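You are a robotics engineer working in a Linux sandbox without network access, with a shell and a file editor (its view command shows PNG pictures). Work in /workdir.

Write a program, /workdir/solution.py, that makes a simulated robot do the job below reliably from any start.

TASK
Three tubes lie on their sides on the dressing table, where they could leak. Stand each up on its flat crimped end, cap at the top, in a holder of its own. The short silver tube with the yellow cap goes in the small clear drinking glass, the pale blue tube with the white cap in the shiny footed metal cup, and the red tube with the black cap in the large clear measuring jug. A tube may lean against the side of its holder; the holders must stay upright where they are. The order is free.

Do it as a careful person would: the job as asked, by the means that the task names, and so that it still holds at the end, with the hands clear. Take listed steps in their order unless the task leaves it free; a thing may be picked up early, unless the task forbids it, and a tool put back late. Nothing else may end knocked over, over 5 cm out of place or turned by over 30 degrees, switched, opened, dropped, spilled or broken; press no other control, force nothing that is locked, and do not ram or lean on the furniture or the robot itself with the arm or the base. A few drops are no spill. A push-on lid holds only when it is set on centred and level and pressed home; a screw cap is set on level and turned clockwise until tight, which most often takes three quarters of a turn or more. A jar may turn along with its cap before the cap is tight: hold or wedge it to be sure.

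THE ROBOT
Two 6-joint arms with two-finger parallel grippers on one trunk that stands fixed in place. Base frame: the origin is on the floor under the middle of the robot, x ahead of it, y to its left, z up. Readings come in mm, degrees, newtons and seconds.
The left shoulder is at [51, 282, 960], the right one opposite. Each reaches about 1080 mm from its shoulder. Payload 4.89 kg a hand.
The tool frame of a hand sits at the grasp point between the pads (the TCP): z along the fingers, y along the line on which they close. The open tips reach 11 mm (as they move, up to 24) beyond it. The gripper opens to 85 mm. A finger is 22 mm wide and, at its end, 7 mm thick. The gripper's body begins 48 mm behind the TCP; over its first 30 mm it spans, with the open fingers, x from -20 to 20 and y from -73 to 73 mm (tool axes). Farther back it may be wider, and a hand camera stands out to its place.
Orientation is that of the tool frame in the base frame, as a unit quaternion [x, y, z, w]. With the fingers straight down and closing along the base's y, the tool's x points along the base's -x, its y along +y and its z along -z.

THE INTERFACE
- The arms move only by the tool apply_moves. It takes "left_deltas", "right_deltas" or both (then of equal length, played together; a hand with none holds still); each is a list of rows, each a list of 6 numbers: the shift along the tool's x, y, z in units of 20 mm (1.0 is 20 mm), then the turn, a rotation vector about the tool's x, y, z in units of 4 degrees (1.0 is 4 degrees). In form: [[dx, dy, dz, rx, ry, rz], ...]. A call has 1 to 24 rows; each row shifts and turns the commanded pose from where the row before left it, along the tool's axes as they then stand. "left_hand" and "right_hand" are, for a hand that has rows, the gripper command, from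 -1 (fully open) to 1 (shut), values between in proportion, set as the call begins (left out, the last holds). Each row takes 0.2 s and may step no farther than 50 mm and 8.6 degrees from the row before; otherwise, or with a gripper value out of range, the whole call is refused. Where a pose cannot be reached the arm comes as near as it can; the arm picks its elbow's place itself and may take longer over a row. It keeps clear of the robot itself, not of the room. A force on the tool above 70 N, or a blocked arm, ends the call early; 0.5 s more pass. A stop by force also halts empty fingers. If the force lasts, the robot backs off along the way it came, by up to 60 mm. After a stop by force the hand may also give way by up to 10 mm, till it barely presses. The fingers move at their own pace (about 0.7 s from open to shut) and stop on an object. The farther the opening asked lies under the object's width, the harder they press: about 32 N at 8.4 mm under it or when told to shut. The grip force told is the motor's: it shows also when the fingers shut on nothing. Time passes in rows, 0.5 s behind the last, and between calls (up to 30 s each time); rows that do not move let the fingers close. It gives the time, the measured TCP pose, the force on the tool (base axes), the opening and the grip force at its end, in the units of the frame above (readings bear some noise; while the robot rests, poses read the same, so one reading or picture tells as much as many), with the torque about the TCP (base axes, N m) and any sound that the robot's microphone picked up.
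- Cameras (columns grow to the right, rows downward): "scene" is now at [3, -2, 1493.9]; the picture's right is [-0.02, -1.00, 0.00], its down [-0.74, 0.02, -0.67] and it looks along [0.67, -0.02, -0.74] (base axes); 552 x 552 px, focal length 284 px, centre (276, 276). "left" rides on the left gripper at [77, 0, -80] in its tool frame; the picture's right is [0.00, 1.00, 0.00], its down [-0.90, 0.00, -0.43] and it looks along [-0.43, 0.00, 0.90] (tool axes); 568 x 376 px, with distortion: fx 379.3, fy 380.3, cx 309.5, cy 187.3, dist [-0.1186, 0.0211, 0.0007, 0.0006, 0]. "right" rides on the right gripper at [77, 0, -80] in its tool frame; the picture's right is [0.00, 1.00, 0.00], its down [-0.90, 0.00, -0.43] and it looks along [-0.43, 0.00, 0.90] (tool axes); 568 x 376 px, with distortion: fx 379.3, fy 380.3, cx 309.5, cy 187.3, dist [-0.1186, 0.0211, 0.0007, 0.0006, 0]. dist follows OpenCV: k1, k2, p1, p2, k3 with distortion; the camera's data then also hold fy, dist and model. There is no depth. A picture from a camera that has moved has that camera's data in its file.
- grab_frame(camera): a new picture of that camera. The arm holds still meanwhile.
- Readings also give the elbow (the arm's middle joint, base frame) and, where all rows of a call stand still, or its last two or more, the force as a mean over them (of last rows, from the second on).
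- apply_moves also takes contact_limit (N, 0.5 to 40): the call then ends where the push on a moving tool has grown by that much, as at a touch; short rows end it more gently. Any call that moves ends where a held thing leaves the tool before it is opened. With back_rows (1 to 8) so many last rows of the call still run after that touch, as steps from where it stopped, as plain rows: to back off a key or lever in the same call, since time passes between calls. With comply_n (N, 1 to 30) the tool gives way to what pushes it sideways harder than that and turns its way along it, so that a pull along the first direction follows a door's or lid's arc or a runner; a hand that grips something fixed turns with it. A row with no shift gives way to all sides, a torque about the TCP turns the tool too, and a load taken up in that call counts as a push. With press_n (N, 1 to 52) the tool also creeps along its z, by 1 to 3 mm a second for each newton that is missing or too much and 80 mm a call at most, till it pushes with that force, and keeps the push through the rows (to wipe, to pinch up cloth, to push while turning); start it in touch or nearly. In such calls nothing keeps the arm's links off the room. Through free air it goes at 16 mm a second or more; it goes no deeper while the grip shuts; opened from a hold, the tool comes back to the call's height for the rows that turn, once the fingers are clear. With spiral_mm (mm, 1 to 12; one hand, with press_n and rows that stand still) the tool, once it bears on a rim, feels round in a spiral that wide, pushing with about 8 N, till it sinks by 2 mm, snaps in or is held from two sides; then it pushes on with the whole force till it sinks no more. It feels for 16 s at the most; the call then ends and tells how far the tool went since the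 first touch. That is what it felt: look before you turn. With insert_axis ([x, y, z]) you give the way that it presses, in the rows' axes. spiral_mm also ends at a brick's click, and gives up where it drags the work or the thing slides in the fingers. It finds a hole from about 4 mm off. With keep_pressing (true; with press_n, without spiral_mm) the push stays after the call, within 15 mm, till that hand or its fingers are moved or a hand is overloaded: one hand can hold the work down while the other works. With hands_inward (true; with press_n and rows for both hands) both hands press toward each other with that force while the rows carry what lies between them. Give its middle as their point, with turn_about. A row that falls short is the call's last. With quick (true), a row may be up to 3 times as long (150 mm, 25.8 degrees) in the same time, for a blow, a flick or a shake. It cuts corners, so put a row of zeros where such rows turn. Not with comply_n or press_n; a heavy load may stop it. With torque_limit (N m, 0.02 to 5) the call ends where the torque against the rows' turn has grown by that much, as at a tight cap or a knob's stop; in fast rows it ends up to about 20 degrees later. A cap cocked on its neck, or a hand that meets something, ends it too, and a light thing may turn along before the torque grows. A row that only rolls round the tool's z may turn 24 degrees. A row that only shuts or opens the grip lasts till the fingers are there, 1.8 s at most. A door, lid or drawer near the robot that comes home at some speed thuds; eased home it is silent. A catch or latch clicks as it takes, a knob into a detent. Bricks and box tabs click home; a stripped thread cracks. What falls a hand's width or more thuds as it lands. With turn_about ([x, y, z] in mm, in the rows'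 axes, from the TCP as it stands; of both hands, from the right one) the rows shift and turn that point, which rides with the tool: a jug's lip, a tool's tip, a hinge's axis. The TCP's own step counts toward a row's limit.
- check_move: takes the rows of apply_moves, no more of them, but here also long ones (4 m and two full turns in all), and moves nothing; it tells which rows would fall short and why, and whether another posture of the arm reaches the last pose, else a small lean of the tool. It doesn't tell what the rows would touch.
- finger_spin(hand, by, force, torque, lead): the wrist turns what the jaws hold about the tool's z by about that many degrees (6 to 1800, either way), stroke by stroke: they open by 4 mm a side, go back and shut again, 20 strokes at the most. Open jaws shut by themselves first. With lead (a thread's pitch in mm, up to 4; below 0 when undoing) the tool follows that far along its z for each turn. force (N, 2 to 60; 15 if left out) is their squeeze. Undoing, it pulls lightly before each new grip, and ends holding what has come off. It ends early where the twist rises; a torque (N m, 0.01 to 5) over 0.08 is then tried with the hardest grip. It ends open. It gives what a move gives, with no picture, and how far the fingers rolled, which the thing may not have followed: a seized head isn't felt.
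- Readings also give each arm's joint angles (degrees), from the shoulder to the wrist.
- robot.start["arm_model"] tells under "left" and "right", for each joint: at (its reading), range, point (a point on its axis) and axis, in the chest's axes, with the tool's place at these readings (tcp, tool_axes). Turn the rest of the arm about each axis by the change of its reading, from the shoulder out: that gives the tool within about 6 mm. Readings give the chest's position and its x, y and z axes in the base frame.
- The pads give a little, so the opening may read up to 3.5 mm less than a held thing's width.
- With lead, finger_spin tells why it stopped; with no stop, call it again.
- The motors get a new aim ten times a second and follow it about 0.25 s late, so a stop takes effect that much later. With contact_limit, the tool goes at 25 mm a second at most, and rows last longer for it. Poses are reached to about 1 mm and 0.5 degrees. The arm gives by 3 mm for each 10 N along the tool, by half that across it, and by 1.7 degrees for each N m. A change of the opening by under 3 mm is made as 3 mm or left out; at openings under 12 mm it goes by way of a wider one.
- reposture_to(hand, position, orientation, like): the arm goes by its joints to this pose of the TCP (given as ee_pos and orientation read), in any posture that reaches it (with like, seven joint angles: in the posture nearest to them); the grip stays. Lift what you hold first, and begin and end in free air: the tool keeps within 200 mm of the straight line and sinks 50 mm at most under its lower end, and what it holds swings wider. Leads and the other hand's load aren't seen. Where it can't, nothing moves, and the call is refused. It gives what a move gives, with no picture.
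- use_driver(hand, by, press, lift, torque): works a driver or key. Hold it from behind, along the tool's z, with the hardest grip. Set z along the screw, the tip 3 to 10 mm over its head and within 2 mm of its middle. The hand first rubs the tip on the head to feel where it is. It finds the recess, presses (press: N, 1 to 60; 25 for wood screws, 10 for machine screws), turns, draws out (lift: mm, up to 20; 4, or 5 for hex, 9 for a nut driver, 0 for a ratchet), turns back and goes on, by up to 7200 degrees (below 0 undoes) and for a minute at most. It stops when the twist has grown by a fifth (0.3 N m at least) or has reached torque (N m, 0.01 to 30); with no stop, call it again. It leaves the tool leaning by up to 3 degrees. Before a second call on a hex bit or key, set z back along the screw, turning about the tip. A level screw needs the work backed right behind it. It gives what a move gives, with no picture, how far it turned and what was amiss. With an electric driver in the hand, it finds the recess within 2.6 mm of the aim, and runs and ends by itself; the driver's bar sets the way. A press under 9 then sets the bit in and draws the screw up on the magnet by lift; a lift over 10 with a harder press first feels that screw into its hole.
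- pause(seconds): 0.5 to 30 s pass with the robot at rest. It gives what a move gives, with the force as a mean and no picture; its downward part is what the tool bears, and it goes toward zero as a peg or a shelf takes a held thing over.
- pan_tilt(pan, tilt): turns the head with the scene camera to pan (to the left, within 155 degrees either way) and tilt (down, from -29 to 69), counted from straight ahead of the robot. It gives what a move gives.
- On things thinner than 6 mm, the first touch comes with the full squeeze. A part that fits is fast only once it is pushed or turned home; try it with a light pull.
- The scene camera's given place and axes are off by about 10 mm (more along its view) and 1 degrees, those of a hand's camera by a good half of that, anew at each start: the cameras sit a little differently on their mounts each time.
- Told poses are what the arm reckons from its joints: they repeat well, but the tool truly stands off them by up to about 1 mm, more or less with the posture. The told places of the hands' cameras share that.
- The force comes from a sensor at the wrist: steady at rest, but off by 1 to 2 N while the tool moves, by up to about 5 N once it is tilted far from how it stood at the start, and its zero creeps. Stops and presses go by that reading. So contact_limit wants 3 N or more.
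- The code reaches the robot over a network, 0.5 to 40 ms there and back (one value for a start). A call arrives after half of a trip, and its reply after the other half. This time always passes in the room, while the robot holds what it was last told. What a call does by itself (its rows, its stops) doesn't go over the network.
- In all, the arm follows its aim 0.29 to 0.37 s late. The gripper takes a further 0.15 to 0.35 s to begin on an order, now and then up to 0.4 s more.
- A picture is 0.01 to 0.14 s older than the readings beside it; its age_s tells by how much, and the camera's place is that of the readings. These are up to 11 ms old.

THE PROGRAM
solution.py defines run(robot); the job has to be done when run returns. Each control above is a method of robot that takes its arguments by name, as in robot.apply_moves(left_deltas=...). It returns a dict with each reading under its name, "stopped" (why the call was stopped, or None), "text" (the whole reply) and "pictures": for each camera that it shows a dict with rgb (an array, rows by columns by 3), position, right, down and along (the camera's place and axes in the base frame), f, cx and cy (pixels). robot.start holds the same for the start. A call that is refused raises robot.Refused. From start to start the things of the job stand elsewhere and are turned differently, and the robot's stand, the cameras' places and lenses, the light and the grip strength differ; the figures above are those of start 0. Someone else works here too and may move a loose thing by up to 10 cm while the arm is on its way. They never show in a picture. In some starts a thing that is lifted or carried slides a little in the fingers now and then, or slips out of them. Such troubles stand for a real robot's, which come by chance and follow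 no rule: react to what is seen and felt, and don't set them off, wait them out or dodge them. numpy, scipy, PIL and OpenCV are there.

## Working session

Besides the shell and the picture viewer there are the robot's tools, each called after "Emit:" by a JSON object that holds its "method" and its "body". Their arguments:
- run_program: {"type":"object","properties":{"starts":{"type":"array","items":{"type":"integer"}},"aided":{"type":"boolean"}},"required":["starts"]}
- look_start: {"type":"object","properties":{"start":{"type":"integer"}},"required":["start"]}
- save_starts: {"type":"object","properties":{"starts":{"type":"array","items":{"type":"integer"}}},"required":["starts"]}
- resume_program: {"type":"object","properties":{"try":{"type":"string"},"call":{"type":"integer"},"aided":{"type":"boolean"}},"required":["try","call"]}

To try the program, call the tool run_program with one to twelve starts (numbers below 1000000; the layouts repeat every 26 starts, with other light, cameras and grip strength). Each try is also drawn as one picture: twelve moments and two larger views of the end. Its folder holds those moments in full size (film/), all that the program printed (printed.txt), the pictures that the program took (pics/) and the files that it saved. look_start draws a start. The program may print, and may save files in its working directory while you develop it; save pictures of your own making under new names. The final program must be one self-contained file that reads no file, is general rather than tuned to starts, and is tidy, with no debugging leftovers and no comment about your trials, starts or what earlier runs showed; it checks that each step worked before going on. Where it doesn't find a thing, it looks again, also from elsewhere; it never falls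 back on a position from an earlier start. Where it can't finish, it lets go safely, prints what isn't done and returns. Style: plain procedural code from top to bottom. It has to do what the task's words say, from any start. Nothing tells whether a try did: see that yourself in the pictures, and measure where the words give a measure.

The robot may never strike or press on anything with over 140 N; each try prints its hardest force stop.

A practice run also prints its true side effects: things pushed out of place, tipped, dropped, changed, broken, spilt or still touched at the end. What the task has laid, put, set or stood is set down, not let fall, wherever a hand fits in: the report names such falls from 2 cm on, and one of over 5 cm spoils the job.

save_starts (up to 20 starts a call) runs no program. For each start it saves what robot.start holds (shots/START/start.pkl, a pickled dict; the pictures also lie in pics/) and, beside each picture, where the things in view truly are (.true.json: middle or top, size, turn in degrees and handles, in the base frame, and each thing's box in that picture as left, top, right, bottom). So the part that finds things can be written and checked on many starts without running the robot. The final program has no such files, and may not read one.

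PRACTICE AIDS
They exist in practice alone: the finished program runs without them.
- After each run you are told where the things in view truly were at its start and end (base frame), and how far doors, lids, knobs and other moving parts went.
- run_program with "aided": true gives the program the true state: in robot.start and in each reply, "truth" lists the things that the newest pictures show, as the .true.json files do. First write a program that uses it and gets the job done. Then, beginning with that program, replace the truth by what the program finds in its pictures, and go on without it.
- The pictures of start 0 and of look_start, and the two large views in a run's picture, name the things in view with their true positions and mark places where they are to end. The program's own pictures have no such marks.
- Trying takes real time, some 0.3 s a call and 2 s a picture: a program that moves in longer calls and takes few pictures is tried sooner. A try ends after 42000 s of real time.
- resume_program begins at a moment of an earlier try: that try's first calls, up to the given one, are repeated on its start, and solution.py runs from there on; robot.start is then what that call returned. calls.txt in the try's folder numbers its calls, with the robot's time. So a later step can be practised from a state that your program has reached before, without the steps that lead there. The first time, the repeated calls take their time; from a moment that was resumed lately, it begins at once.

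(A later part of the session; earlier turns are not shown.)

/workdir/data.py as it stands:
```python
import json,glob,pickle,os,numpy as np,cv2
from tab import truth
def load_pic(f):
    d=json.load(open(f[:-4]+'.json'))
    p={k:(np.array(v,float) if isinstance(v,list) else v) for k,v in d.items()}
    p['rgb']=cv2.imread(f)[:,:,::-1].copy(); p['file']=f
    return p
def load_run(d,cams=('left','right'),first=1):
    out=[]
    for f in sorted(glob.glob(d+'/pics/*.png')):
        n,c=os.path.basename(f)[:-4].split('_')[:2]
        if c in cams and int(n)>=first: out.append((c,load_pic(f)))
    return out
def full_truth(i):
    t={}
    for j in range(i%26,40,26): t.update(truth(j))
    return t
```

```bash
cd /workdir && cat src/p3.py
```

```text
# ---------------------------------------------------------------- the arms and the room

def arm_at(hand, angles):
    """The tool's pose at these joint angles, and the places of the elbow and the three wrist joints."""
    side, a = SIDE[hand], np.moveaxis(angles, -1, 0)
    elbow = shift(*SHOULDER * (1, side, 1)) @ turn("z", -side * a[0]) @ turn("y", a[1]) @ shift(z=UPPER_ARM)
    first = elbow @ turn("y", a[2]) @ shift(z=FOREARM)
    second = first @ turn("y", 90 - a[3]) @ shift(y=-side * WRIST_ASIDE)
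    third = second @ shift(z=WRIST_LINK) @ turn("z", side * (a[4] - 90)) @ turn("y", 90.0)
    tool = third @ turn("z", -side * a[5]) @ shift(z=HAND_LENGTH)
    return tool, np.stack([joint[..., :3, 3] for joint in (elbow, first, second, third)], -2)


def angles_for(hand, tool):
    """The joint angles for a tool pose, elbow up; out of reach, the elbow comes out straight."""
    side, x, z = SIDE[hand], tool[..., :3, 0], tool[..., :3, 2]
    wrist = tool[..., :3, 3] - HAND_LENGTH * z - SHOULDER * (1, side, 1)
    offset = np.arcsin(np.minimum(WRIST_ASIDE / np.linalg.norm(wrist[..., :2], axis=-1), 1.0))
    swing = np.arctan2(wrist[..., 1], wrist[..., 0]) + side * offset
    ahead = np.stack([np.cos(swing), np.sin(swing), 0 * swing], -1)
    aside = np.cross(UP, ahead)
    link = unit(np.cross(z, aside))
    out, up = dot(wrist - WRIST_LINK * link, ahead), dot(wrist - WRIST_LINK * link, UP)
    bend = np.arccos(np.clip((out ** 2 + up ** 2 - UPPER_ARM ** 2 - FOREARM ** 2) / (2 * UPPER_ARM * FOREARM), -1, 1))
    lift = np.arctan2(out, up) - np.arctan2(FOREARM * np.sin(bend), UPPER_ARM + FOREARM * np.cos(bend))
    pitch = lift + bend + np.pi / 2 - np.arctan2(dot(link, ahead), dot(link, UP))
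    roll = np.arctan2(dot(x, np.cross(link, z)), -dot(x, link))
    return np.degrees(np.stack([-side * swing, lift, bend, pitch, np.arccos(-side * dot(z, aside)), -side * roll], -1))


def slack(angles):
    """How far the joint nearest to an end of its range is from there."""
    return np.minimum(angles - JOINT_RANGES[:, 0], JOINT_RANGES[:, 1] - angles).min(-1)


def balls_at(hand, angles, opening, held=None):
    """Centres and radii of balls that cover hand, camera, wrist, forearm and a held tube."""
    gap, tip = opening / 2, tip_reach(opening)
    finger = np.array([(11, gap + 4, tip, 0), (5, gap + 6, tip - 7, 7), (4, gap + 6, tip - 19, 9), (4, gap + 9, tip - 32, 11),
                       (4, gap + 18, tip - 46, 15), (5, gap / 2 + 35, -48, 16), (5, 53, -77, 18)])
    balls = [finger * (face, side, 1, 1) for face in (1, -1) for side in (1, -1)]
    balls += [(0, 0, -75, 30), (-42, 0, -102, 26), (50, 0, -115, 22), (81, 0, -99, 32)]
    balls += [(0, 0, z, 42) for z in range(-115, -240, -30)]
    if held:
        balls.append(np.c_[axis_points(held["name"], held["in_hand"], 8), np.full(8, TUBES[held["name"]]["crimp"])])
    balls = np.vstack(balls)
    tool, joints = arm_at(hand, angles)
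    on_arm = np.array([(1 - share, share, 0, 0) for share in np.linspace(0, 1, 7)] + [(0, 0.5, 0.5, 0), (0, 0, 1, 0), (0, 0, 0, 1)])
    centres = np.concatenate([carried(tool, balls[:, :3]), on_arm @ joints], -2)
    return centres, np.r_[balls[:, 3], np.full(len(on_arm), 65.0)]


def block(start, end, radius, top=np.inf, bottom=-np.inf, ring=0.0):
    """An upright block round a line on the table, its heights from the top; with ring, a hollow one."""
    return np.asarray(start[:2], float), np.asarray(end[:2], float), radius, top, bottom, ring


def blocks_around(world, hand, but):
    """The walls, the appliances at the back, the other arm at rest and the things of the job but one."""
    front, middle, far = world["front"], world["middle"], 3000.0
    blocks = [block((front + BACK + far, -far), (front + BACK + far, far), far),
              block((front + TALL_FROM - 15 + far, -far), (front + TALL_FROM - 15 + far, far), far, 300.0, 170.0),
              block(SHOULDER * (1, -SIDE[hand], 1), rest_pose(other(hand))[:3, 3], 150.0)]
    blocks += [block((-far, y), (far, y), far) for y in (middle + WALLS[0] + far, middle + WALLS[1] - far)]
    for name, pose in world["things"].items():
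        if name in HOLDERS:
            place, (heights, radii) = pose[:3, 3], np.transpose(HOLDERS[name]["profile"])
            blocks += [block(place, place, radii.max(), heights[-1] - 25), block(place, place, 1.5, heights[-1], ring=radii[-1] - 1.5)]
        elif name != but:
            ends = axis_points(name, pose)
            blocks.append(block(*ends, TUBES[name]["crimp"], ends[:, 2].max() - TABLE_Z + TUBES[name]["cap"]))
        if name == "jug":
            blocks += [block(*carried(pose, np.array([(60, 0, 0), (91, 0, 0)])), 13.0, 132.0),
                       block(*carried(pose, np.array([(-62, -8, 0), (-62, 8, 0)])), 10.0, 146.0, 110.0)]
    return blocks


def apart(level, upright):
    """The distance from a block, given how far outside it one is on the level and upright."""
    return np.hypot(np.maximum(level, 0), np.maximum(upright, 0)) + np.minimum(np.maximum(level, upright), 0)


def from_clutter(world, kind, points):
    """How far points are, on the level, from the low or the tall odds and ends on the table."""
    cells = (points[..., :2] - (world["front"], world["middle"] - TABLE_WIDTH / 2)) / CELL
    i, j = np.moveaxis(np.clip(cells.round(), 0, np.subtract(world[kind].shape, 1)).astype(int), -1, 0)
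    return world[kind][i, j]


def from_obstacles(world, hand, but, points):
    """How far points are from whatever stands on or round the table."""
    height = points[..., 2] - TABLE_Z
    nearest = apart(from_clutter(world, "tall", points) - 10, height - TALL)
    for start, end, radius, top, bottom, ring in blocks_around(world, hand, but):
        line, offset = end - start, points[..., :2] - start
        offset = offset - np.clip(offset @ line / (line @ line + 1e-9), 0, 1)[..., None] * line
        level = abs(np.hypot(offset[..., 0], offset[..., 1]) - ring) - radius
        nearest = np.minimum(nearest, apart(level, np.maximum(height - top, bottom - height)))
    return nearest


def room_at(world, hand, angles):
    """How much room the arm has, as it is now, at these joint angles, keeping above the low odds and ends."""
    held = held_by(world, hand)
    centres, radii = balls_at(hand, angles, world["readings"][hand + "_width"], held)
    gaps = np.minimum(from_obstacles(world, hand, held and held["name"], centres), centres[..., 2] - TABLE_Z - LOW)
    return np.where(slack(angles) > -4, (gaps - radii).min(-1), -np.inf)


def held_by(world, hand):
    return world["held"] if world["held"] and world["held"]["hand"] == hand else None


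def other(hand):
    return "right" if hand == "left" else "left"


def rest_pose(hand):
    return hand_pose(420.0, SIDE[hand] * 420.0, 1200.0, 0.0, 0.0)


# ---------------------------------------------------------------- planning

def route(world, hand, start, goal, margin):
    """Joint angles at the corners of a short way between two tool poses that keeps a margin, or None."""
    back, pull, inward, rise = combinations((0, 60), (0, 40, 110, 220), (0, 120), (0, 60, 130, 220))
    stops = []
    for end in (start, goal):
        poses = moved(end @ shift(z=-back), np.c_[-pull, -SIDE[hand] * inward, rise])
        angles = angles_for(hand, poses)
        room = room_at(world, hand, np.linspace(angles[0], angles, 12))
        clear = (room[-1] > margin) & (room.min(0) > min(room[0, 0] - 1.5, margin))
        lengths = np.linalg.norm(angles - angles[0], axis=1)
        if held_by(world, hand):
            lengths += np.maximum(world["front"] + 60 - poses[:, 0, 3], 0.0)
        stops.append([(angles[0], angles[i], lengths[i]) for i in np.flatnonzero(clear)])
    ways = sorted(itertools.product(*stops), key=lambda way: way[0][2] + way[1][2] + np.linalg.norm(way[0][1] - way[1][1]))
    for (first, second, _), (last, third, _) in ways[:800]:
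        if room_at(world, hand, np.linspace(second, third, 50)).min() > margin:
            return np.array([first, second, third, last])
    return route(world, hand, start, goal, margin / 2) if margin / 2 > TIGHT else None


def effort(world, hand, name, tools, opening, rise):
    """The cost of working on a tube at these tool poses, with ways up and back; infinite where it can't be done."""
    line = [moved(tools, up * UP) for up in np.linspace(0.0, rise, 5)] + [tools @ shift(z=-back) for back in (25.0, 60.0, READY)]
    angles = angles_for(hand, np.array(line))
    spare = slack(angles).min(0)
    costs = np.where(spare > 0, 10 * ramp(spare, 20.0, 0.0), np.inf)
    centres, radii = balls_at(hand, angles[:, spare > 0], opening)
    room = (from_obstacles(world, hand, name, centres) - radii).min(0)
    height = centres[..., 2] - radii - TABLE_Z
    clutter = np.where(height < LOW, from_clutter(world, "low", centres) - radii, np.inf).min((0, 2))
    crowding = 15 * (ramp(room, np.minimum(12 + radii, 35), TIGHT) ** 2).sum(1) + 40 * ramp(clutter, 6.0, -10.0)
    costs[spare > 0] += np.where((room.min(1) > TIGHT) & (height.min((0, 2)) > 0), crowding, np.inf)
    return costs


def grasp_at(name, pose, below, yaw, tilt, roll):
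    """The tool pose that takes a lying tube so far below the middle of its cap, as deep as the table allows."""
    cap, point = TUBES[name]["cap"], pose[..., :3, 3] - np.asarray(below)[..., None] * pose[..., :3, 2]
    tool = moved(turn("z", heading_of(pose[..., :3, 2]) + yaw) @ turn("x", roll) @ turn("y", 180.0 - tilt), point)
    x, y, z = np.moveaxis(abs(tool[..., 2, :3]), -1, 0)
    depth = np.minimum((point[..., 2] - TABLE_Z - SKIM - 11 * x - (cap + 12) * y) / z, 11.0)
    return tool @ shift(z=depth - tip_reach(2 * cap))


def in_hand_after(name, pose, below, yaw, tilt, roll):
    """The tube's pose in the tool frame once the fingers have shut and turned it square."""
    return np.linalg.inv(grasp_at(name, pose, below, 180 * np.round(yaw / 180), tilt, roll)) @ pose


def width_at(name, below):
    """How wide a tube is between pads set so far below the middle of its cap."""
    tube = TUBES[name]
    return 2 * (tube["cap"] if below < 22 else np.interp(below + 10, (14, tube["length"]), (tube["neck"], tube["crimp"])))


def grasp_costs(world, hand, name, pose, below, yaw, tilt, roll):
    """The cost of grips, higher where the pads barely pass the tube's axis or the fingers have failed before."""
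    tools = grasp_at(name, pose, below, yaw, tilt, roll)
    corners = [(x, 0, tip_reach(2 * TUBES[name]["cap"])) for x in (-11, 11)]
    bite = carried(np.linalg.inv(pose) @ tools, np.array(corners))[..., 0].max(-1)
    costs = effort(world, hand, name, tools, width_at(name, below) + SPREAD, LIFT)
    for place in world["failed"]:
        costs += 40 * (np.linalg.norm(tools[..., :3, 3] - place, axis=-1) < 15)
    return costs + np.where(bite > 2, 50 * ramp(bite, 12.0, 2.0), np.inf) + abs((yaw + 90) % 180 - 90) + 0.7 * abs(roll)


def hover_height(holder):
    return HOLDERS[holder]["profile"][-1][0] - HOLDERS[holder]["floor"] + HOVER


def stand_costs(world, hand, name, in_hand):
    """Poses for a tube in its holder, and the cost of each for a tube held so."""
    holder = TUBES[name]["holder"]
    targets = standing(name, world["things"][holder], np.arange(0.0, 360.0, 10.0), HOLDERS[holder]["lean"], HOLDERS[holder]["foot"])
    return targets, effort(world, hand, name, targets @ np.linalg.inv(in_hand), 2 * TUBES[name]["cap"] + RELEASE, hover_height(holder))


def cap_costs(world, hand, name, poses, yaws, rolls):
    """Grips on the cap, and for each of a stack of lying poses their cost up to standing the tube."""
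    yaw, tilt, roll = combinations(yaws, np.arange(-54.0, -14.0, 6.0), rolls)
    in_hand = in_hand_after(name, poses[0], ON_CAP, 0.0, *np.reshape([tilt, roll], (2, len(yaws), -1))[:, 0])
    ahead = np.tile(stand_costs(world, hand, name, in_hand[:, None])[1].min(1), len(yaws)) + 0.5 * abs(tilt + 42)
    return np.c_[yaw, tilt, roll], grasp_costs(world, hand, name, poses[:, None], ON_CAP, yaw, tilt, roll) + ahead


def free_spots(world, hand, name, count):
    """The roomiest poses for a tube on the table, rather with the cap toward the robot."""
    x, y, heading = combinations(world["front"] + np.arange(60, 320, 40), world["middle"] + np.arange(-520, 521, 40), np.arange(0, 360, 30))
    spots = lying(name, x, y, heading)
    points = carried(spots, np.linspace(-TUBES[name]["length"], 40.0, 9)[:, None] * UP)
    room = np.minimum(from_obstacles(world, hand, name, points) - 20, from_clutter(world, "low", points)).min(1)
    fits = (room > 30) & (points[..., 0].min(1) > world["front"] + 15)
    worth = np.minimum(room, 70) + 0.3 * np.minimum(x - world["front"], 140) - 0.15 * abs(heading - 180) - 0.05 * abs(y)
    return spots[fits][np.argsort(-worth[fits])[:count]]


def lay_costs(world, hand, name, in_hand, pose, spots):
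    """The cost of bringing a tube held so from a pose to each of these spots."""
    carrying = 0.02 * np.linalg.norm(step_between(pose, spots), axis=-1) + 0.1 * np.maximum(world["front"] + 130 - spots[:, 0, 3], 0)
    tools = moved(spots @ np.linalg.inv(in_hand), 4 * UP)
    return carrying + effort(world, hand, name, tools, 2 * TUBES[name]["crimp"] + RELEASE, LIFT)


def plan_by_cap(world, hand, name):
    """The cheapest way to take a tube by its cap and stand it."""
    grips, costs = cap_costs(world, hand, name, world["things"][name][None], (0, -8, 8), (0, -10, 10))
    return dict(cost=costs.min(), hand=hand, name=name, grip=(ON_CAP, *grips[costs.argmin()]), spot=None)


def plan_by_body(world, hand, name):
    """The cheapest way to take a tube anywhere and lay it where it can be taken by its cap."""
    pose, grips, costs = world["things"][name], [], []
    turns = combinations(np.add.outer((0, 180), (-16, -8, 0, 8, 16)).ravel(), np.arange(-45, 21, 13), (0, -10, 10, -18, 18))
    for below in (ON_CAP, 35.0, 48.0, 62.0, 76.0, 90.0):
        grips += [(below, *grip) for grip in turns.T]
        costs += list(grasp_costs(world, hand, name, pose, below, *turns) + 0.3 * abs(below - 35) + 0.2 * abs(turns[1]))
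    best, spots = np.argsort(costs)[:30], free_spots(world, hand, name, 80)
    if len(spots) == 0 or np.isinf(min(costs)):
        return dict(cost=np.inf)
    grips, costs = np.array(grips)[best], np.array(costs)[best]
    ahead = np.min([cap_costs(world, taker, name, spots, (0,), (0,))[1].min(1) for taker in SIDE], 0)
    total = costs[:, None] + lay_costs(world, hand, name, in_hand_after(name, pose, *grips.T)[:, None], pose, spots) + ahead
    grip, spot = np.unravel_index(total.argmin(), total.shape)
    return dict(cost=total.min() + DETOUR, hand=hand, name=name, grip=grips[grip], spot=spots[spot])


def best_plan(world, names):
    """The cheapest next step for one of these tubes, or None."""
    plans = [plan_by_cap(world, hand, name) for name in names for hand in SIDE]
    if min(plan["cost"] for plan in plans) > DETOUR:
        plans += [plan_by_body(world, hand, name) for name in names for hand in SIDE]
    plan = min(plans, key=lambda plan: plan["cost"])
    return plan if np.isfinite(plan["cost"]) else None


def viewpoints(world, hand, point, near):
    """Clear tool poses from which the camera sees a point, past a held tube, nearest to a pose first."""
    heading, tilt, aside = combinations(np.arange(0, 360, 15), (-15, 0, 15, 30), (-105, 105) if held_by(world, hand) else (0,))
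    poses = hand_pose(*point, heading, tilt) @ shift(10.0, aside, -250.0)
    angles = angles_for(hand, poses)
    clear = (room_at(world, hand, angles) > MARGIN + 10) & (slack(angles) > 0)
    return poses[clear][np.argsort(np.linalg.norm(angles[clear] - angles_for(hand, near), axis=1))]
```

```bash
cd /workdir && cat src/p4.py; cat src/dev.py; cat lg.sh
```

```text
# ---------------------------------------------------------------- moving

def tool_pose(world, hand):
    pose = shift(*world["readings"][hand + "_ee_pos"])
    pose[:3, :3] = Rotation.from_quat(world["readings"][hand + "_orientation"]).as_matrix()
    return pose


def distance(a, b):
    return np.linalg.norm(a[:3, 3] - b[:3, 3])


def require(condition, trouble):
    if not condition:
        raise RuntimeError(trouble)


def release_record(world):
    """Note that the held tube has left the hand, about where the hand is."""
    held, world["held"] = world["held"], None
    world["things"][held["name"]] = tool_pose(world, held["hand"]) @ held["in_hand"]


def play(world, paths, **options):
    """Lead hands through lists of poses, one a row, and let them settle. Returns why they stopped, or None."""
    count, rows = max(map(len, paths.values())) + 1, {}
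    for hand, path in paths.items():
        poses = np.array([tool_pose(world, hand), *path] + [path[-1]] * (count - len(path)))
        rows[hand + "_deltas"] = step_between(poses[:-1], poses[1:]) / (20, 20, 20, 4, 4, 4)
    for first in range(0, count, 24):
        reply = world["robot"].apply_moves(**{key: part[first:first + 24].tolist() for key, part in rows.items()}, **options)
        world["readings"].update(reply)
        held = world["held"]
        if held and reply[held["hand"] + "_grip_force"] < 2:
            release_record(world)
            raise RuntimeError(f"the {held['name']} slipped out of the fingers")
        if reply["stopped"]:
            return reply["stopped"]
    return None


def row_count(steps, stride):
    """How many rows it takes for the longest of these steps."""
    return max(np.linalg.norm(steps[..., :3], axis=-1).max() / stride, np.linalg.norm(steps[..., 3:], axis=-1).max() / 7.0)


def joint_line(hand, first, last):
    """The tool's poses along a straight line in joint angles, with a rest at the end."""
    poses = arm_at(hand, np.linspace(first, last, 21))[0]
    count = int(20 * row_count(step_between(poses[:-1], poses[1:]), 35.0)) + 1
    return list(arm_at(hand, np.linspace(first, last, count + 1)[1:])[0]) + [poses[-1]]


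def swing(world, goals):
    """Move hands, high over the table, straight in their joints."""
    stopped = play(world, {hand: joint_line(hand, angles_for(hand, tool_pose(world, hand)), angles_for(hand, goal))
                           for hand, goal in goals.items()})
    require(not stopped, f"an arm was held up: {stopped}")


def travel(world, hand, goal):
    """Move a hand to a pose round all that is in the way."""
    corners = route(world, hand, tool_pose(world, hand), goal, MARGIN)
    require(corners is not None, "there is no clear way for the arm")
    legs = [joint_line(hand, a, b) for a, b in zip(corners, corners[1:]) if abs(a - b).max() > 1e-6]
    stopped = play(world, {hand: sum(legs, []) + [goal]})
    require(not stopped and distance(tool_pose(world, hand), goal) < 6, f"the arm was held up: {stopped}")


def glide(world, hand, goal, stride=15.0, **options):
    """Move a hand along a straight line. Returns why it stopped, or None."""
    start = tool_pose(world, hand)
    whole = step_between(start, goal)
    shares = np.linspace(0.0, 1.0, int(row_count(whole, stride)) + 2)[1:]
    return play(world, {hand: start @ step(shares[:, None] * whole)}, **options)


def set_fingers(world, hand, opening):
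    rows = [[0.0] * 6] * 3
    world["readings"].update(world["robot"].apply_moves(**{hand + "_deltas": rows, hand + "_hand": 1 - opening / 42.5}))


def squeeze(world, hand, width, force):
    """Close the fingers in small steps till they press with this force on a thing of this width. Returns whether they do."""
    for opening in width - 2.0 - 3.2 * np.arange(5):
        set_fingers(world, hand, opening)
        if world["readings"][hand + "_grip_force"] > force:
            return abs(world["readings"][hand + "_width"] - width + 2) < 5
    return False


def retire(world):
    """Bring both hands to rest, first straight out of any narrow place."""
    if world["way_out"]:
        hand, pose = world["way_out"]
        world["way_out"] = None
        glide(world, hand, pose, 6.0)
    for hand in SIDE:
        if distance(tool_pose(world, hand), rest_pose(hand)) > 6:
            travel(world, hand, rest_pose(hand))
        if not held_by(world, hand) and world["readings"][hand + "_width"] < 80:
            set_fingers(world, hand, 85.0)


# ---------------------------------------------------------------- looking

def take_picture(world, hand):
    picture = world["robot"].grab_frame(camera=hand)["pictures"][hand]
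    view = new_view(picture, hand, tool_pose(world, hand), world["readings"][hand + "_width"])
    hide_hand(world, view, 25)
    return view


def hide_hand(world, view, margin):
    hide_fingers(view, margin)
    held = held_by(world, view["hand"])
    if held:
        hide_thing(view, shape_of(held["name"]), view["tool"] @ held["in_hand"], margin)


def correct(world, view):
    """Put a view's camera where it truly sits."""
    view["pose"] = view["told"] @ world["mounts"][view["hand"]]
    hide_hand(world, view, 6)


def look(world, hand):
    view = take_picture(world, hand)
    correct(world, view)
    add_colours(view, world["white"][hand])
    return view


def look_at(world, hand, point, near):
    """A view of a point from close by, or None where the hand can't get one."""
    poses = viewpoints(world, hand, point, near)
    if len(poses) == 0:
        return None
    travel(world, hand, poses[0])
    return look(world, hand)


def calibrate(world, views):
    """Learn the cameras' mounts, the table's place and its colour in each camera from a round of views."""
    world["mounts"] = find_mounts(views)
    for view in views:
        correct(world, view)
    world["front"], world["middle"] = find_table(views)
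    world["white"] = {hand: table_colour([view for view in views if view["hand"] == hand], world["front"], world["middle"])
                      for hand in SIDE}
    for view in views:
        add_colours(view, world["white"][view["hand"]])


def take_stock(world, views):
    """Find the holders, the tubes and the odds and ends in these views. Returns what is missing."""
    xs = world["front"] + np.arange(0.0, TABLE_DEPTH, CELL)
    ys = world["middle"] + np.arange(-TABLE_WIDTH / 2, TABLE_WIDTH / 2, CELL)
    wanted = [name for name in [*HOLDERS, *TUBES] if not (world["held"] and world["held"]["name"] == name)]
    things = world["things"] = {}
    for name in wanted:
        matches = [(find_holder if name in HOLDERS else find_lying)(name, views, xs, ys)]
        if name in TUBES and TUBES[name]["holder"] in things:
            matches.append(find_standing(name, views, things[TUBES[name]["holder"]]))
        if any(map(believed, matches)):
            things[name] = max(filter(believed, matches), key=merit)["pose"]
    clutter = find_clutter(views, xs, ys, things)
    world["low"] = CELL * distance_transform_edt(~clutter)
    world["tall"] = CELL * distance_transform_edt(~(clutter & (xs > world["front"] + TALL_FROM)[:, None]))
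    return [name for name in wanted if name not in things]


def survey(world):
    """Look the whole table over with both hands; if something is missing, look again from closer by."""
    views = []
    for x, y, z, heading, tilt in SURVEY:
        swing(world, {hand: hand_pose(x, side * y, z, side * heading, tilt) for hand, side in SIDE.items()})
        views += [take_picture(world, hand) for hand in SIDE]
    swing(world, {hand: rest_pose(hand) for hand in SIDE})
    calibrate(world, views)
    if take_stock(world, views):
        for hand, side in SIDE.items():
            for ahead, aside in ((120, 480), (330, 480), (330, 160), (120, 160)):
                point = (world["front"] + ahead, world["middle"] + side * aside, TABLE_Z + 60)
                views.append(look_at(world, hand, point, tool_pose(world, hand)))
            travel(world, hand, rest_pose(hand))
        take_stock(world, [view for view in views if view])


def confirm(world, name, view):
    """Make sure that a holder or a lying tube is still in its place, and note that place more closely."""
    pose = world["things"][name]
    match = fit(shape_of(name), pose, [view], (2.5, 2.5, 0, 0, 0, 0) if name in HOLDERS else (0, 2.5, 2.5, 1.5, 0, 0))
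    there = match["edges"] > 0.45 and (name in HOLDERS or match["colours"] > 0.5) and distance(match["pose"], pose) < 9
    require(there, f"the {name} is no longer where it was")
    world["things"][name] = match["pose"]


def check_hold(world):
    """See whether the held tube has slid or swung in the fingers. Returns whether it could be made out."""
    held = world["held"]
    view = look(world, held["hand"])
    hide_fingers(view, 6)
    shape, pads = shape_of(held["name"]), view["tool"] @ shift(z=15.0)
    in_pads = np.linalg.inv(pads) @ view["tool"] @ held["in_hand"]
    same = fit(shape, pads @ in_pads, [view], (0.7, 0.7, 1, 0.7, 0.4, 4))
    swung, along, across = combinations((-4, 0, 4), np.arange(-16, 17, 4), (-6, -3, 0, 3, 6))
    groups = [pads @ turn("y", angle + swung) @ in_pads @ shift(x=across, z=along) for angle in np.arange(-72.0, 73.0, 12.0)]
    shifted = best_fit(shape, groups, [view], (2, 0.7, 2, 0.7, 2, 5))
    match = shifted if shifted["edges"] > same["edges"] + 0.12 else same
    if match["edges"] > 0.45:
        held["in_hand"] = np.linalg.inv(view["tool"]) @ match["pose"]
    return match["edges"] > 0.45


# ---------------------------------------------------------------- the job

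def is_standing(world, name):
    return name in world["things"] and world["things"][name][2, 2] > 0.8


def pick(world, plan):
    """Take a lying tube with the planned grip and lift it."""
    hand, name, grip = plan["hand"], plan["name"], plan["grip"]
    tool, width = grasp_at(name, world["things"][name], *grip), width_at(name, grip[0])
    world["failed"].append(tool[:3, 3])
    set_fingers(world, hand, width + SPREAD)
    travel(world, hand, tool @ shift(z=-READY))
    world["way_out"] = hand, tool @ shift(z=-READY)
    for back in (45.0, 0.0):
        confirm(world, name, look(world, hand))
        tool = grasp_at(name, world["things"][name], *grip)
        glide(world, hand, tool @ shift(z=-back), 4.0, contact_limit=5.0)
        require(distance(tool_pose(world, hand), tool) < back + 4, f"the fingers met something on their way to the {name}")
    if not squeeze(world, hand, width, FIRM if grip[0] == ON_CAP else GENTLE):
        set_fingers(world, hand, width + SPREAD)
        raise RuntimeError(f"the fingers didn't close on the {name} as they should")
    world["held"] = dict(hand=hand, name=name, spot=plan["spot"], tries=0,
                         in_hand=in_hand_after(name, world["things"].pop(name), *grip))
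    world["way_out"] = hand, moved(tool, LIFT * UP)
    glide(world, hand, moved(tool, LIFT * UP), 8.0)
    world["way_out"] = None
    world["failed"].pop()


def lower(world, tool):
    """Lower the held tube till it touches, which is expected at this tool pose. Returns how far above that it was."""
    hand = world["held"]["hand"]
    world["way_out"] = hand, tool_pose(world, hand)
    if not glide(world, hand, moved(tool, 10 * UP), 3.0, contact_limit=4.0):
        glide(world, hand, moved(tool, -8 * UP), 1.0, contact_limit=3.0)
    return tool_pose(world, hand)[2, 3] - tool[2, 3]


def let_go(world):
    hand = world["held"]["hand"]
    release_record(world)
    set_fingers(world, hand, world["readings"][hand + "_width"] + RELEASE + 2)
    world["way_out"] = hand, tool_pose(world, hand) @ shift(z=-60.0)


def stand(world):
    """Stand the held tube in its holder."""
    held = world["held"]
    hand, name, holder = held["hand"], held["name"], TUBES[held["name"]]["holder"]
    require(holder in world["things"], f"the {holder} isn't to be seen")
    require(check_hold(world), f"the {name} can't be made out in the fingers")
    targets, costs = stand_costs(world, hand, name, held["in_hand"])
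    turning = angles_for(hand, targets @ np.linalg.inv(held["in_hand"])) - angles_for(hand, tool_pose(world, hand))
    choice = (costs + 0.02 * np.linalg.norm(turning, axis=1)).argmin()
    require(np.isfinite(costs[choice]), f"the hand can't get at the {holder}")
    rise = hover_height(holder) * UP

    above = moved(targets[choice] @ np.linalg.inv(held["in_hand"]), rise)
    view = look_at(world, hand, world["things"][holder][:3, 3] + 60 * UP, above)
    if view:
        confirm(world, holder, view)
    travel(world, hand, above)
    require(check_hold(world), f"the {name} can't be made out in the fingers")
    targets, costs = stand_costs(world, hand, name, held["in_hand"])
    require(np.isfinite(costs[choice]), f"the {name} has shifted in the fingers")
    tool = targets[choice] @ np.linalg.inv(held["in_hand"])
    glide(world, hand, moved(tool, rise))

    require(lower(world, tool) < 20, f"the {name} met something on its way into the {holder}")
    confirm(world, holder, look(world, hand))
    let_go(world)


def lay(world):
    """Lay the held tube on the table, on its planned spot if it has one."""
    held = world["held"]
    hand, name = held["hand"], held["name"]
    check_hold(world)
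    spots = held["spot"][None] if held["spot"] is not None and held["tries"] < 2 else free_spots(world, hand, name, 200)
    costs = lay_costs(world, hand, name, held["in_hand"], tool_pose(world, hand) @ held["in_hand"], spots)
    require(np.isfinite(costs).any(), f"there is no room to lay the {name} down")
    tool = spots[costs.argmin()] @ np.linalg.inv(held["in_hand"])
    travel(world, hand, moved(tool, LIFT * UP))
    require(lower(world, tool) < 20, f"the {name} met something on its way down")
    let_go(world)


def put_down(world):
    """Stand the held tube; lay it down if that was the plan or standing it has failed again and again."""
    held = world["held"]
    held["tries"] += 1
    if held["spot"] is None and held["tries"] <= 3:
        stand(world)
    else:
        lay(world)


def run(robot):
    world = dict(robot=robot, readings=dict(robot.start), things={}, held=None, way_out=None, failed=[])
    for number in range(ROUNDS):
        try:
            if "low" in world:
                retire(world)
            survey(world)
            if not world["held"]:
                lying_tubes = [name for name, tube in TUBES.items() if name in world["things"]
                               and tube["holder"] in world["things"] and not is_standing(world, name)]
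                plan = best_plan(world, lying_tubes) if lying_tubes and number < ROUNDS - 5 else None
                if plan is None:
                    break
                pick(world, plan)
            put_down(world)
        except (RuntimeError, robot.Refused) as trouble:
            print(f"Looking again: {trouble}.")
    for name, tube in TUBES.items():
        print(f"The {name} stands in the {tube['holder']}." if is_standing(world, name)
              else f"Not done: the {name} isn't seen standing in the {tube['holder']}.")


# ---- development layer (not part of the final program)
import time as _time, pickle as _pickle
_W = {}
_N = [0]
def _log(*a):
    with open('log.txt', 'a') as f:
        print('%6.1f' % _W.get('w', {}).get('readings', {}).get('clock', 0), *a, file=f)
def _r(x, n=1): return np.round(np.asarray(x, float), n).tolist()
def _ps(p): return '%s h%.0f t%.0f' % (_r(p[:3, 3]), heading_of(p[:3, 2]) if p[2, 2] < .9999 else heading_of(p[:3, 0]), np.degrees(np.arccos(np.clip(p[2, 2], -1, 1))))
def _draw(v, shape, p, tag):
    im = np.ascontiguousarray((v['rgb'][:, :, ::-1] * (0.7 + 0.3 * v['seen'])[..., None]).astype(np.uint8))
    pts, _ = outline(shape, (np.linalg.inv(p) @ v['pose'])[:3, 3])
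    for u in project(v, carried(p, pts)): cv2.circle(im, (int(round(u[0])), int(round(u[1]))), 1, (0, 255, 0), -1)
    cv2.putText(im, tag, (3, 30), 0, 0.5, (0, 0, 255), 1)
    _N[0] += 1; cv2.imwrite('o%02d.jpg' % _N[0], im)
_last = []
def _wrap(name):
    def deco(f):
        old = globals()[name]; globals()[name] = lambda *a, **k: f(old, *a, **k)
    return deco
@_wrap('fit')
def _(old, shape, pose, views, *a, **k):
    m = old(shape, pose, views, *a, **k); _last.append((shape, pose, views, m)); del _last[:-9]; return m
@_wrap('confirm')
def _(old, world, name, view, *a):
    p0 = world['things'][name]; del _last[:]
    try: return old(world, name, view, *a)
    finally:
        if _last:
            s, p, v, m = max(_last, key=lambda x: merit(x[3]))
            t = '%s e%.2f c%.2f d%s' % (name, m['edges'], m['colours'], _r(step_between(p0, m['pose'])))
            _draw(view, s, m['pose'], t); _log('confirm o%02d' % _N[0], t)
@_wrap('check_hold')
def _(old, world, *a):
    h = world['held']; p0 = h['in_hand']; del _last[:]
    try: return old(world, *a)
    finally:
        if _last:
            s, p, v, m0 = _last[0]; m = max((x[3] for x in _last[1:]), key=merit)
            t = '%s same %.2f wide %.2f d%s' % (h['name'], m0['edges'], m['edges'], _r(step_between(p0, h['in_hand'])))
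            _draw(v[0], s, v[0]['tool'] @ h['in_hand'], t); _log('hold o%02d' % _N[0], t, 'w', world['readings'][h['hand'] + '_width'])
for _n in ('find_holder', 'find_lying', 'find_standing'):
    @_wrap(_n)
    def _(old, name, *a, _n=_n):
        m = old(name, *a); _W.setdefault('found', []).append('%s:%s %.2f/%.2f' % (name[:3], _n[5], m['edges'], m['colours'])); return m
@_wrap('take_stock')
def _(old, world, views):
    _W['w'] = world; r = old(world, views)
    _log('stock', world['front'], world['middle'], ' '.join(_W.pop('found')), 'MISSING' if r else '', r or '')
    _log('   ', ' | '.join(n[:3] + ' ' + _ps(p) for n, p in world['things'].items()))
    _W['k'] = _W.get('k', 0) + 1
    if _W['k'] == 1: _pickle.dump({k: v for k, v in world.items() if k not in ('robot', 'readings')}, open('world.pkl', 'wb'))
    return r
@_wrap('best_plan')
def _(old, world, names):
    p = old(world, names)
    _log('PLAN', p and (p['name'], p['hand'], _r(p['grip'], 0), round(p['cost']), None if p['spot'] is None else _ps(p['spot']))); return p
@_wrap('play')
def _(old, world, paths, **k):
    _W['w'] = world
    try: s = old(world, paths, **k)
    except RuntimeError:
        R = world['readings']; _log('DROP', R['stopped'], [(R[h + '_ee_pos'], R[h + '_width'], R[h + '_grip_force']) for h in paths], R['text'][-200:].replace('\n', ' ') if 'thud' in R['text'] else ''); raise
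    if s and 'as was asked' not in s: _log('STOP', s[:120], [_r(world['readings'][h + '_force']) for h in paths])
    return s
@_wrap('squeeze')
def _(old, world, hand, width, force):
    r = old(world, hand, width, force)
    _log('squeeze', hand, _r(width), world['readings'][hand + '_width'], world['readings'][hand + '_grip_force'], r)
    return r
@_wrap('lower')
def _(old, world, *a):
    r = old(world, *a); _log('lower %.1f' % r); return r
ROUNDS = 16
_print = print
def print(*a, **k):
    if 'file' not in k: _log('PRINT', *a)
    if 'file' in k or not a[0].startswith('The'): _print(*a, **k)
#!/bin/sh
# short log of a run folder
for d in "$@"; do echo "== $d"; grep -v '^ *[0-9.]*     ' $d/log.txt | grep -v ' stock .*[0-9]  $' | grep -v 'PRINT The' | sed 's/ tube//g; s/confirm/cf/; s/\.0\([],]\)/\1/g; s/, /,/g; s/-0\([],]\)/0\1/g; s/^ *\([0-9]*\)\.[0-9]/\1/' | cut -c1-210; done
```

```bash
cd /workdir && ls runs | tail -20; ./lg.sh runs/012_start1 runs/012_start7 | head -120
```

```text
005_start3
005_start4
005_start5
005_start6
005_start7
005_start8
005_start9
006_start3
007_start0
008_start1
009_start1
010_start27
010_start53
011_start1
012_start0
012_start1
012_start2
012_start3
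012_start4
012_start7
== runs/012_start1
21 PLAN ('blue','left',[3,0,-30,0],8,None)
41 cf o01 blue e0.75 c0.87 d[0,2.1,-0.9,0.1,0,0]
45 cf o02 blue e0.76 c0.87 d[0,0.3,-0.2,-0.1,0,0]
53 squeeze left 30.0 30.0 29.0 True
55 DROP stopped in row 8 (left hand): the held thing left the tool; the commanded pose is now the measured one [([660.8,407.8,907.4],21.7,0.2)] 
55 PRINT Looking again: the blue slipped out of the fingers.
86 PLAN ('silver','left',[3,-8,-36,-10],47,None)
104 cf o03 silver e0.71 c0.89 d[0,1.5,-0.3,-0.6,0,0]
108 cf o04 silver e0.72 c0.89 d[0,0.1,0,0.1,0,0]
116 squeeze left 32.0 32.3 28.4 True
120 hold o05 silver same 0.73 wide 0.52 d[1.9,-0.2,-1.5,-3.4,0.1,-7.9] w 32.3
126 cf o06 glass e0.66 c0.83 d[5.7,3,0,0,0,0]
129 hold o07 silver same 0.87 wide 0.89 d[1.5,0,0.9,0.4,-0.1,-2.1] w 32.3
142 lower 2.6
142 cf o08 glass e0.69 c0.00 d[-2.2,-0.8,0,0,0,0]
178 PLAN ('blue','left',[3,0,-24,0],49,None)
195 cf o09 blue e0.72 c0.87 d[0,-1.4,-1,-0.2,0,0]
200 cf o10 blue e0.74 c0.87 d[0,0,0.5,0.1,0,0]
208 squeeze left 30.0 29.6 28.5 True
211 hold o11 blue same 0.90 wide 0.90 d[-0.6,-0.4,0.5,0.7,0.8,-7.1] w 29.6
218 cf o12 metal cup e0.94 c0.89 d[2.1,-0.2,0,0,0,0]
221 hold o13 blue same 0.83 wide 0.81 d[-0.3,-0.1,0.1,0.1,-0.4,-1.3] w 29.6
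234 lower 0.9
234 cf o14 metal cup e0.80 c0.31 d[4,1.6,0,0,0,0]
267 PLAN ('red','left',[35,0,20,0],78,'[780,110,834.7] h-120 t86')
287 cf o15 red e0.86 c0.83 d[0,0.8,-2.8,0.1,0,0]
291 cf o16 red e0.80 c0.75 d[0,0.7,-1.5,-0.2,0,0]
299 squeeze left 27.3 24.3 17.6 True
302 hold o17 red same 0.50 wide 0.70 d[0.9,1.2,20.3,0.5,-6.7,-5] w 23.9
322 lower -4.9
355 PLAN ('red','right',[3,0,-42,0],8,None)
374 cf o18 red e0.87 c0.87 d[0,-1,3.9,0.1,0,0]
378 cf o19 red e0.85 c0.87 d[0,0.3,0.2,-0.2,0,0]
385 squeeze right 28.0 27.7 28.5 True
388 hold o20 red same 0.93 wide 0.97 d[1.8,-0.1,-0.5,0.1,0.6,3.3] w 27.7
393 cf o21 jug e0.68 c0.89 d[0.1,2.1,0,0,0,0]
397 hold o22 red same 0.94 wide 0.92 d[0.1,0.4,-0.6,-0.4,0.3,-3] w 27.7
413 lower 3.5
413 cf o23 jug e0.35 c0.75 d[2.7,-3,0,0,0,0]
413 PRINT Looking again: the jug is no longer where it was.
446 hold o24 red same 0.88 wide 0.84 d[1.7,0.9,-1.5,0.8,0,-2.4] w 27.7
458 cf o25 jug e0.69 c0.89 d[-1.4,1,0,0,0,0]
461 hold o26 red same 0.92 wide 0.93 d[1.2,-0.2,-0.5,0.2,0.2,-0.7] w 27.7
478 lower 1.5
478 cf o27 jug e0.50 c0.75 d[0.3,-1.5,0,0,0,0]
== runs/012_start7
21 PLAN ('blue','left',[3,0,-42,0],8,None)
42 cf o01 blue e0.76 c0.88 d[0,0.4,-1.6,-0.3,0,0]
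47 cf o02 blue e0.82 c0.88 d[0,-0.3,-0.4,0,0,0]
55 squeeze left 30.0 29.9 40.6 True
58 hold o03 blue same 0.82 wide 0.82 d[-0.6,0.5,-0.3,-0.8,0.4,-1.6] w 29.9
66 cf o04 metal cup e0.97 c0.82 d[1.2,-0.4,0,0,0,0]
69 hold o05 blue same 0.86 wide 0.77 d[-0.5,-0.6,-0.6,-0.7,-0.5,-2.1] w 29.9
82 lower 1.5
82 cf o06 metal cup e0.72 c0.50 d[0.6,1.5,0,0,0,0]
114 PLAN ('silver','left',[35,0,20,0],87,'[788,238,836.7] h-150 t83')
135 cf o07 silver e0.82 c0.81 d[0,-0.4,0.7,0.1,0,0]
139 cf o08 silver e0.83 c0.63 d[0,-0.1,0.2,-0.1,0,0]
148 squeeze left 33.8 29.9 21.7 True
151 hold o09 silver same 0.67 wide 0.58 d[1.6,-1.7,-0.5,0.4,-0.5,-10.2] w 29.9
168 lower 1.7
202 PLAN ('silver','left',[3,0,-54,0],21,None)
222 cf o10 silver e0.74 c0.86 d[0,1.6,-2.7,-0.2,0,0]
226 cf o11 silver e0.77 c0.89 d[0,-0.3,0,-0.2,0,0]
233 squeeze left 32.0 31.5 40.6 True
236 hold o12 silver same 0.78 wide 0.78 d[-0.1,1.3,-1.1,-0.8,0.4,-1.8] w 31.5
242 cf o13 glass e0.62 c0.85 d[-0.3,-2.3,0,0,0,0]
246 hold o14 silver same 0.86 wide 0.86 d[0.7,-0.7,-0.3,-0.5,0,-0.6] w 31.5
260 lower -0.6
260 cf o15 glass e0.82 c0.42 d[1.5,4.1,0,0,0,0]
292 PLAN ('red','right',[3,0,20,0],99,'[868,-162,834.7] h-90 t86')
312 cf o16 red e0.90 c0.86 d[0,0.4,0.5,0.3,0,0]
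316 cf o17 red e0.87 c0.80 d[0,0.1,0,0,0,0]
324 squeeze right 28.0 27.6 41.0 True
327 hold o18 red same 0.89 wide 0.90 d[0.1,-0.7,1.9,-0.3,0.6,3.2] w 27.6
327 PRINT Looking again: there is no room to lay the red down.
356 hold o19 red same 0.63 wide 0.52 d[4.4,-2.9,-3.1,-2.1,0.1,-13.2] w 27.6
378 lower -3.5
412 PLAN ('red','right',[3,-8,-24,0],55,None)
432 cf o20 red e0.81 c0.87 d[0,0.6,-0.5,0,0,0]
436 cf o21 red e0.85 c0.87 d[0,0.1,1.1,0.2,0,0]
444 squeeze right 28.0 28.1 40.7 True
446 hold o22 red same 0.93 wide 0.93 d[-0.2,0,-1.7,0.8,0,-5] w 28.1
454 cf o23 jug e0.62 c0.89 d[-1.6,0.1,0,0,0,0]
457 hold o24 red same 0.93 wide 0.93 d[0.8,0.1,-0.5,-0.3,-0.4,2.2] w 28.1
474 lower 1.6
474 cf o25 jug e0.36 c0.67 d[2.4,-0.7,0,0,0,0]
474 PRINT Looking again: the jug is no longer where it was.
506 hold o26 red same 0.80 wide 0.84 d[-1.6,0.2,4.2,0.5,0.2,-3.4] w 28.1
517 cf o27 jug e0.61 c0.89 d[1.4,-1.2,0,0,0,0]
521 hold o28 red same 0.92 wide 0.93 d[-1.1,0.1,-0.4,-0.7,0.3,2.5] w 28.1
536 lower 5.9
536 cf o29 jug e0.33 c0.25 d[-2.4,-0.2,0,0,0,0]
536 PRINT Looking again: the jug is no longer where it was.
569 hold o30 red same 0.51 wide 0.82 d[2,-0.8,-6.2,-1.3,4,-5.2] w 28.1
580 cf o31 jug e0.62 c0.81 d[0.4,-2.2,0,0,0,0]
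583 hold o32 red same 0.89 wide 0.91 d[-0.2,-0.7,0,1.1,0.1,-6] w 28.1
600 lower 0.3
600 cf o33 jug e0.30 c0.67 d[4.9,1.9,0,0,0,0]
600 PRINT Looking again: the jug is no longer where it was.
634 hold o34 red same 0.82 wide 0.84 d[-0.1,0.4,-1.1,-0.6,-0.2,3] w 28.1
655 lower -1.1
689 PLAN ('red','right',[3,-8,-30,10],63,None)
708 cf o35 red e0.81 c0.87 d[0,-1.3,1,0.1,0,0]
713 cf o36 red e0.79 c0.87 d[0,-0.1,-0.4,-0.1,0,0]
721 squeeze right 28.0 27.6 40.4 True
723 hold o37 red same 0.94 wide 0.96 d[1.2,-0.3,-1.1,0.5,0.1,3.5] w 27.6
729 cf o38 jug e0.61 c0.89 d[0.3,-1.3,0,0,0,0]
732 hold o39 red same 0.88 wide 0.87 d[1.4,-0.1,-0.7,-0.1,-0.5,-1.3] w 27.6
749 lower 3.0
749 cf o40 jug e0.27 c0.50 d[-2,0.8,0,0,0,0]
749 PRINT Looking again: the jug is no longer where it was.
782 hold o41 red same 0.84 wide 0.91 d[0.1,-0.3,-3.5,0.5,0.2,2.6] w 27.6
793 cf o42 jug e0.60 c0.79 d[0.7,-1.8,0,0,0,0]
796 hold o43 red same 0.86 wide 0.89 d[1,0.6,-0.2,-0.1,-0.5,-3.8] w 27.6
814 lower -0.8
814 cf o44 jug e0.30 c0.50 d[-4.9,-0.8,0,0,0,0]
814 PRINT Looking again: the jug is no longer where it was.
847 hold o45 red same 0.86 wide 0.91 d[-0.4,-0.2,0.7,-0.3,0.3,6.2] w 27.6
```

```bash
cd /workdir && cat ev2.py; cat d2.py; ls runs/012_start1 runs/012_start1/pics | head -60
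```

```text
import sys,time,pickle,os
from data import *
exec(''.join(open(f'src/p{k}.py').read() for k in (1,2,3,4)))
CAMT=shift(77,0,-80)@turn('y',-25.42)@turn('z',90)
TN={'silver tube':'foot cream','blue tube':'hand cream','red tube':'hair gloss','glass':'rinse cup','metal cup':'tumbler','jug':'jug'}
def view_of(c,p,opening=85.0):
    T=np.eye(4); T[:3,:3]=np.stack([p['right'],p['down'],p['along']],1); T[:3,3]=p['position']
    v=new_view(p,c,T@np.linalg.inv(CAMT),opening); hide_fingers(v,25); return v
def world_of(d):
    f='v/world_'+os.path.basename(d)+'.pkl'
    if os.path.exists(f):
        w=pickle.load(open(f,'rb')); w['tall']=CELL*distance_transform_edt(~((w['low']==0)&(np.arange(0,TABLE_DEPTH,CELL)>TALL_FROM)[:,None])); return w
    w=dict(things={},held=None,failed=[],readings={'left_width':85.0,'right_width':85.0})
    V=[view_of(c,p) for c,p in load_run(d)[:12]]
    calibrate(w,V); take_stock(w,V); pickle.dump(w,open(f,'wb')); return w
_route=route
def rt(w,h,a,b): return _route(w,h,a,b,MARGIN)
def dry(w,verbose=True):
    out=[]; todo=list(TUBES); ok=True
    for k in range(8):
        if not todo: break
        t0=time.time(); p=best_plan(w,todo)
        if p is None: out.append('NOPLAN '+str(todo)); ok=False; break
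        h,n,g=p['hand'],p['name'],p['grip']; pose=w['things'][n]; tool=grasp_at(n,pose,*g)
        w['readings'][h+'_width']=width_at(n,g[0])+SPREAD
        s='%s %s %s c%.0f'%(n[0],h[0],np.array(g).astype(int),p['cost'])
        if rt(w,h,rest_pose(h),tool@shift(z=-READY)) is None: s+=' NOROUTE1'; ok=False
        ih=in_hand_after(n,pose,*g); w['held']=dict(hand=h,name=n,in_hand=ih); del w['things'][n]; w['readings'][h+'_width']=30.0
        a=moved(tool,LIFT*UP)
        if p['spot'] is None:
            T,c=stand_costs(w,h,n,ih); tg=T[c.argmin()]; hd=TUBES[n]['holder']; b=moved(tg@np.linalg.inv(ih),hover_height(hd)*UP); todo.remove(n)
            vp=viewpoints(w,h,w['things'][hd][:3,3]+60*UP,b)
            if len(vp)==0: s+=' NOVIEW'
            else:
                if rt(w,h,a,vp[0]) is None: s+=' NOROUTE2v'; ok=False
                a=vp[0]
        else: tg=p['spot']; b=moved(tg@np.linalg.inv(ih),LIFT*UP); s+=' RELAY->%s %.0f'%(tg[:2,3].round(),heading_of(tg[:3,2]))
        if rt(w,h,a,b) is None: s+=' NOROUTE2'; ok=False
        w['held']=None; w['things'][n]=tg; w['readings'][h+'_width']=44.0
        if rt(w,h,tg@np.linalg.inv(ih)@shift(z=-60.0),rest_pose(h)) is None: s+=' NOROUTE3'; ok=False
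        out.append(s+' %.0fs'%(time.time()-t0))
    return ok,out
if __name__=='__main__':
  for d in sys.argv[1:]:
    print(d.split('start')[-1],' | '.join(dry(world_of(d))[1]),flush=True)
from ev2 import *
def parts(world, hand, name, tools, opening, rise):
    line = [moved(tools, up * UP) for up in np.linspace(0.0, rise, 5)] + [tools @ shift(z=-back) for back in (25.0, 60.0, READY)]
    angles = angles_for(hand, np.array(line))
    centres, radii = balls_at(hand, angles, opening)
    g=(from_obstacles(world, hand, name, centres) - radii).min(0)
    height = centres[..., 2] - radii - TABLE_Z
    clutter = np.where(height < LOW, from_clutter(world, "low", centres) - radii, np.inf).min((0, -1))
    sl=np.minimum(angles - JOINT_RANGES[:, 0], JOINT_RANGES[:, 1] - angles).min(0)
    return g.min(-1),g.argmin(-1),clutter,sl.min(-1),sl.argmin(-1),height.min((0,-1))
if __name__=='__main__':
  for i in sys.argv[1:]:
    w=world_of('runs/005_start'+i)
    for n in TUBES:
        p=w['things'][n]; print(i,n,p[:2,3].round(),round(heading_of(p[:3,2])))
        for h in SIDE:
            T=grasp_at(n,p,3.0,0.0,np.array([-42,-30,-18.]))
            r=parts(w,h,n,T,opening_for(n,True),LIFT)
            if r[3].max()>-10: print('   ',h,' | '.join('room %.0f b%d clut %.0f slack %.0f j%d h %.1f'%tuple(x[k] for x in r) for k in range(3)))
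runs/012_start1:
calls.txt
film
film.png
log.txt
o01.jpg
o02.jpg
o03.jpg
o04.jpg
o05.jpg
o06.jpg
o07.jpg
o08.jpg
o09.jpg
o10.jpg
o11.jpg
o12.jpg
o13.jpg
o14.jpg
o15.jpg
o16.jpg
o17.jpg
o18.jpg
o19.jpg
o20.jpg
o21.jpg
o22.jpg
o23.jpg
o24.jpg
o25.jpg
o26.jpg
o27.jpg
pics
printed.txt
solution.py
world.pkl

runs/012_start1/pics:
000_left.json
000_left.png
000_right.json
000_right.png
000_scene.json
000_scene.png
002_left.json
002_left.png
003_right.json
003_right.png
005_left.json
005_left.png
006_right.json
006_right.png
009_left.json
009_left.png
010_right.json
010_right.png
012_left.json
012_left.png
013_right.json
013_right.png
```

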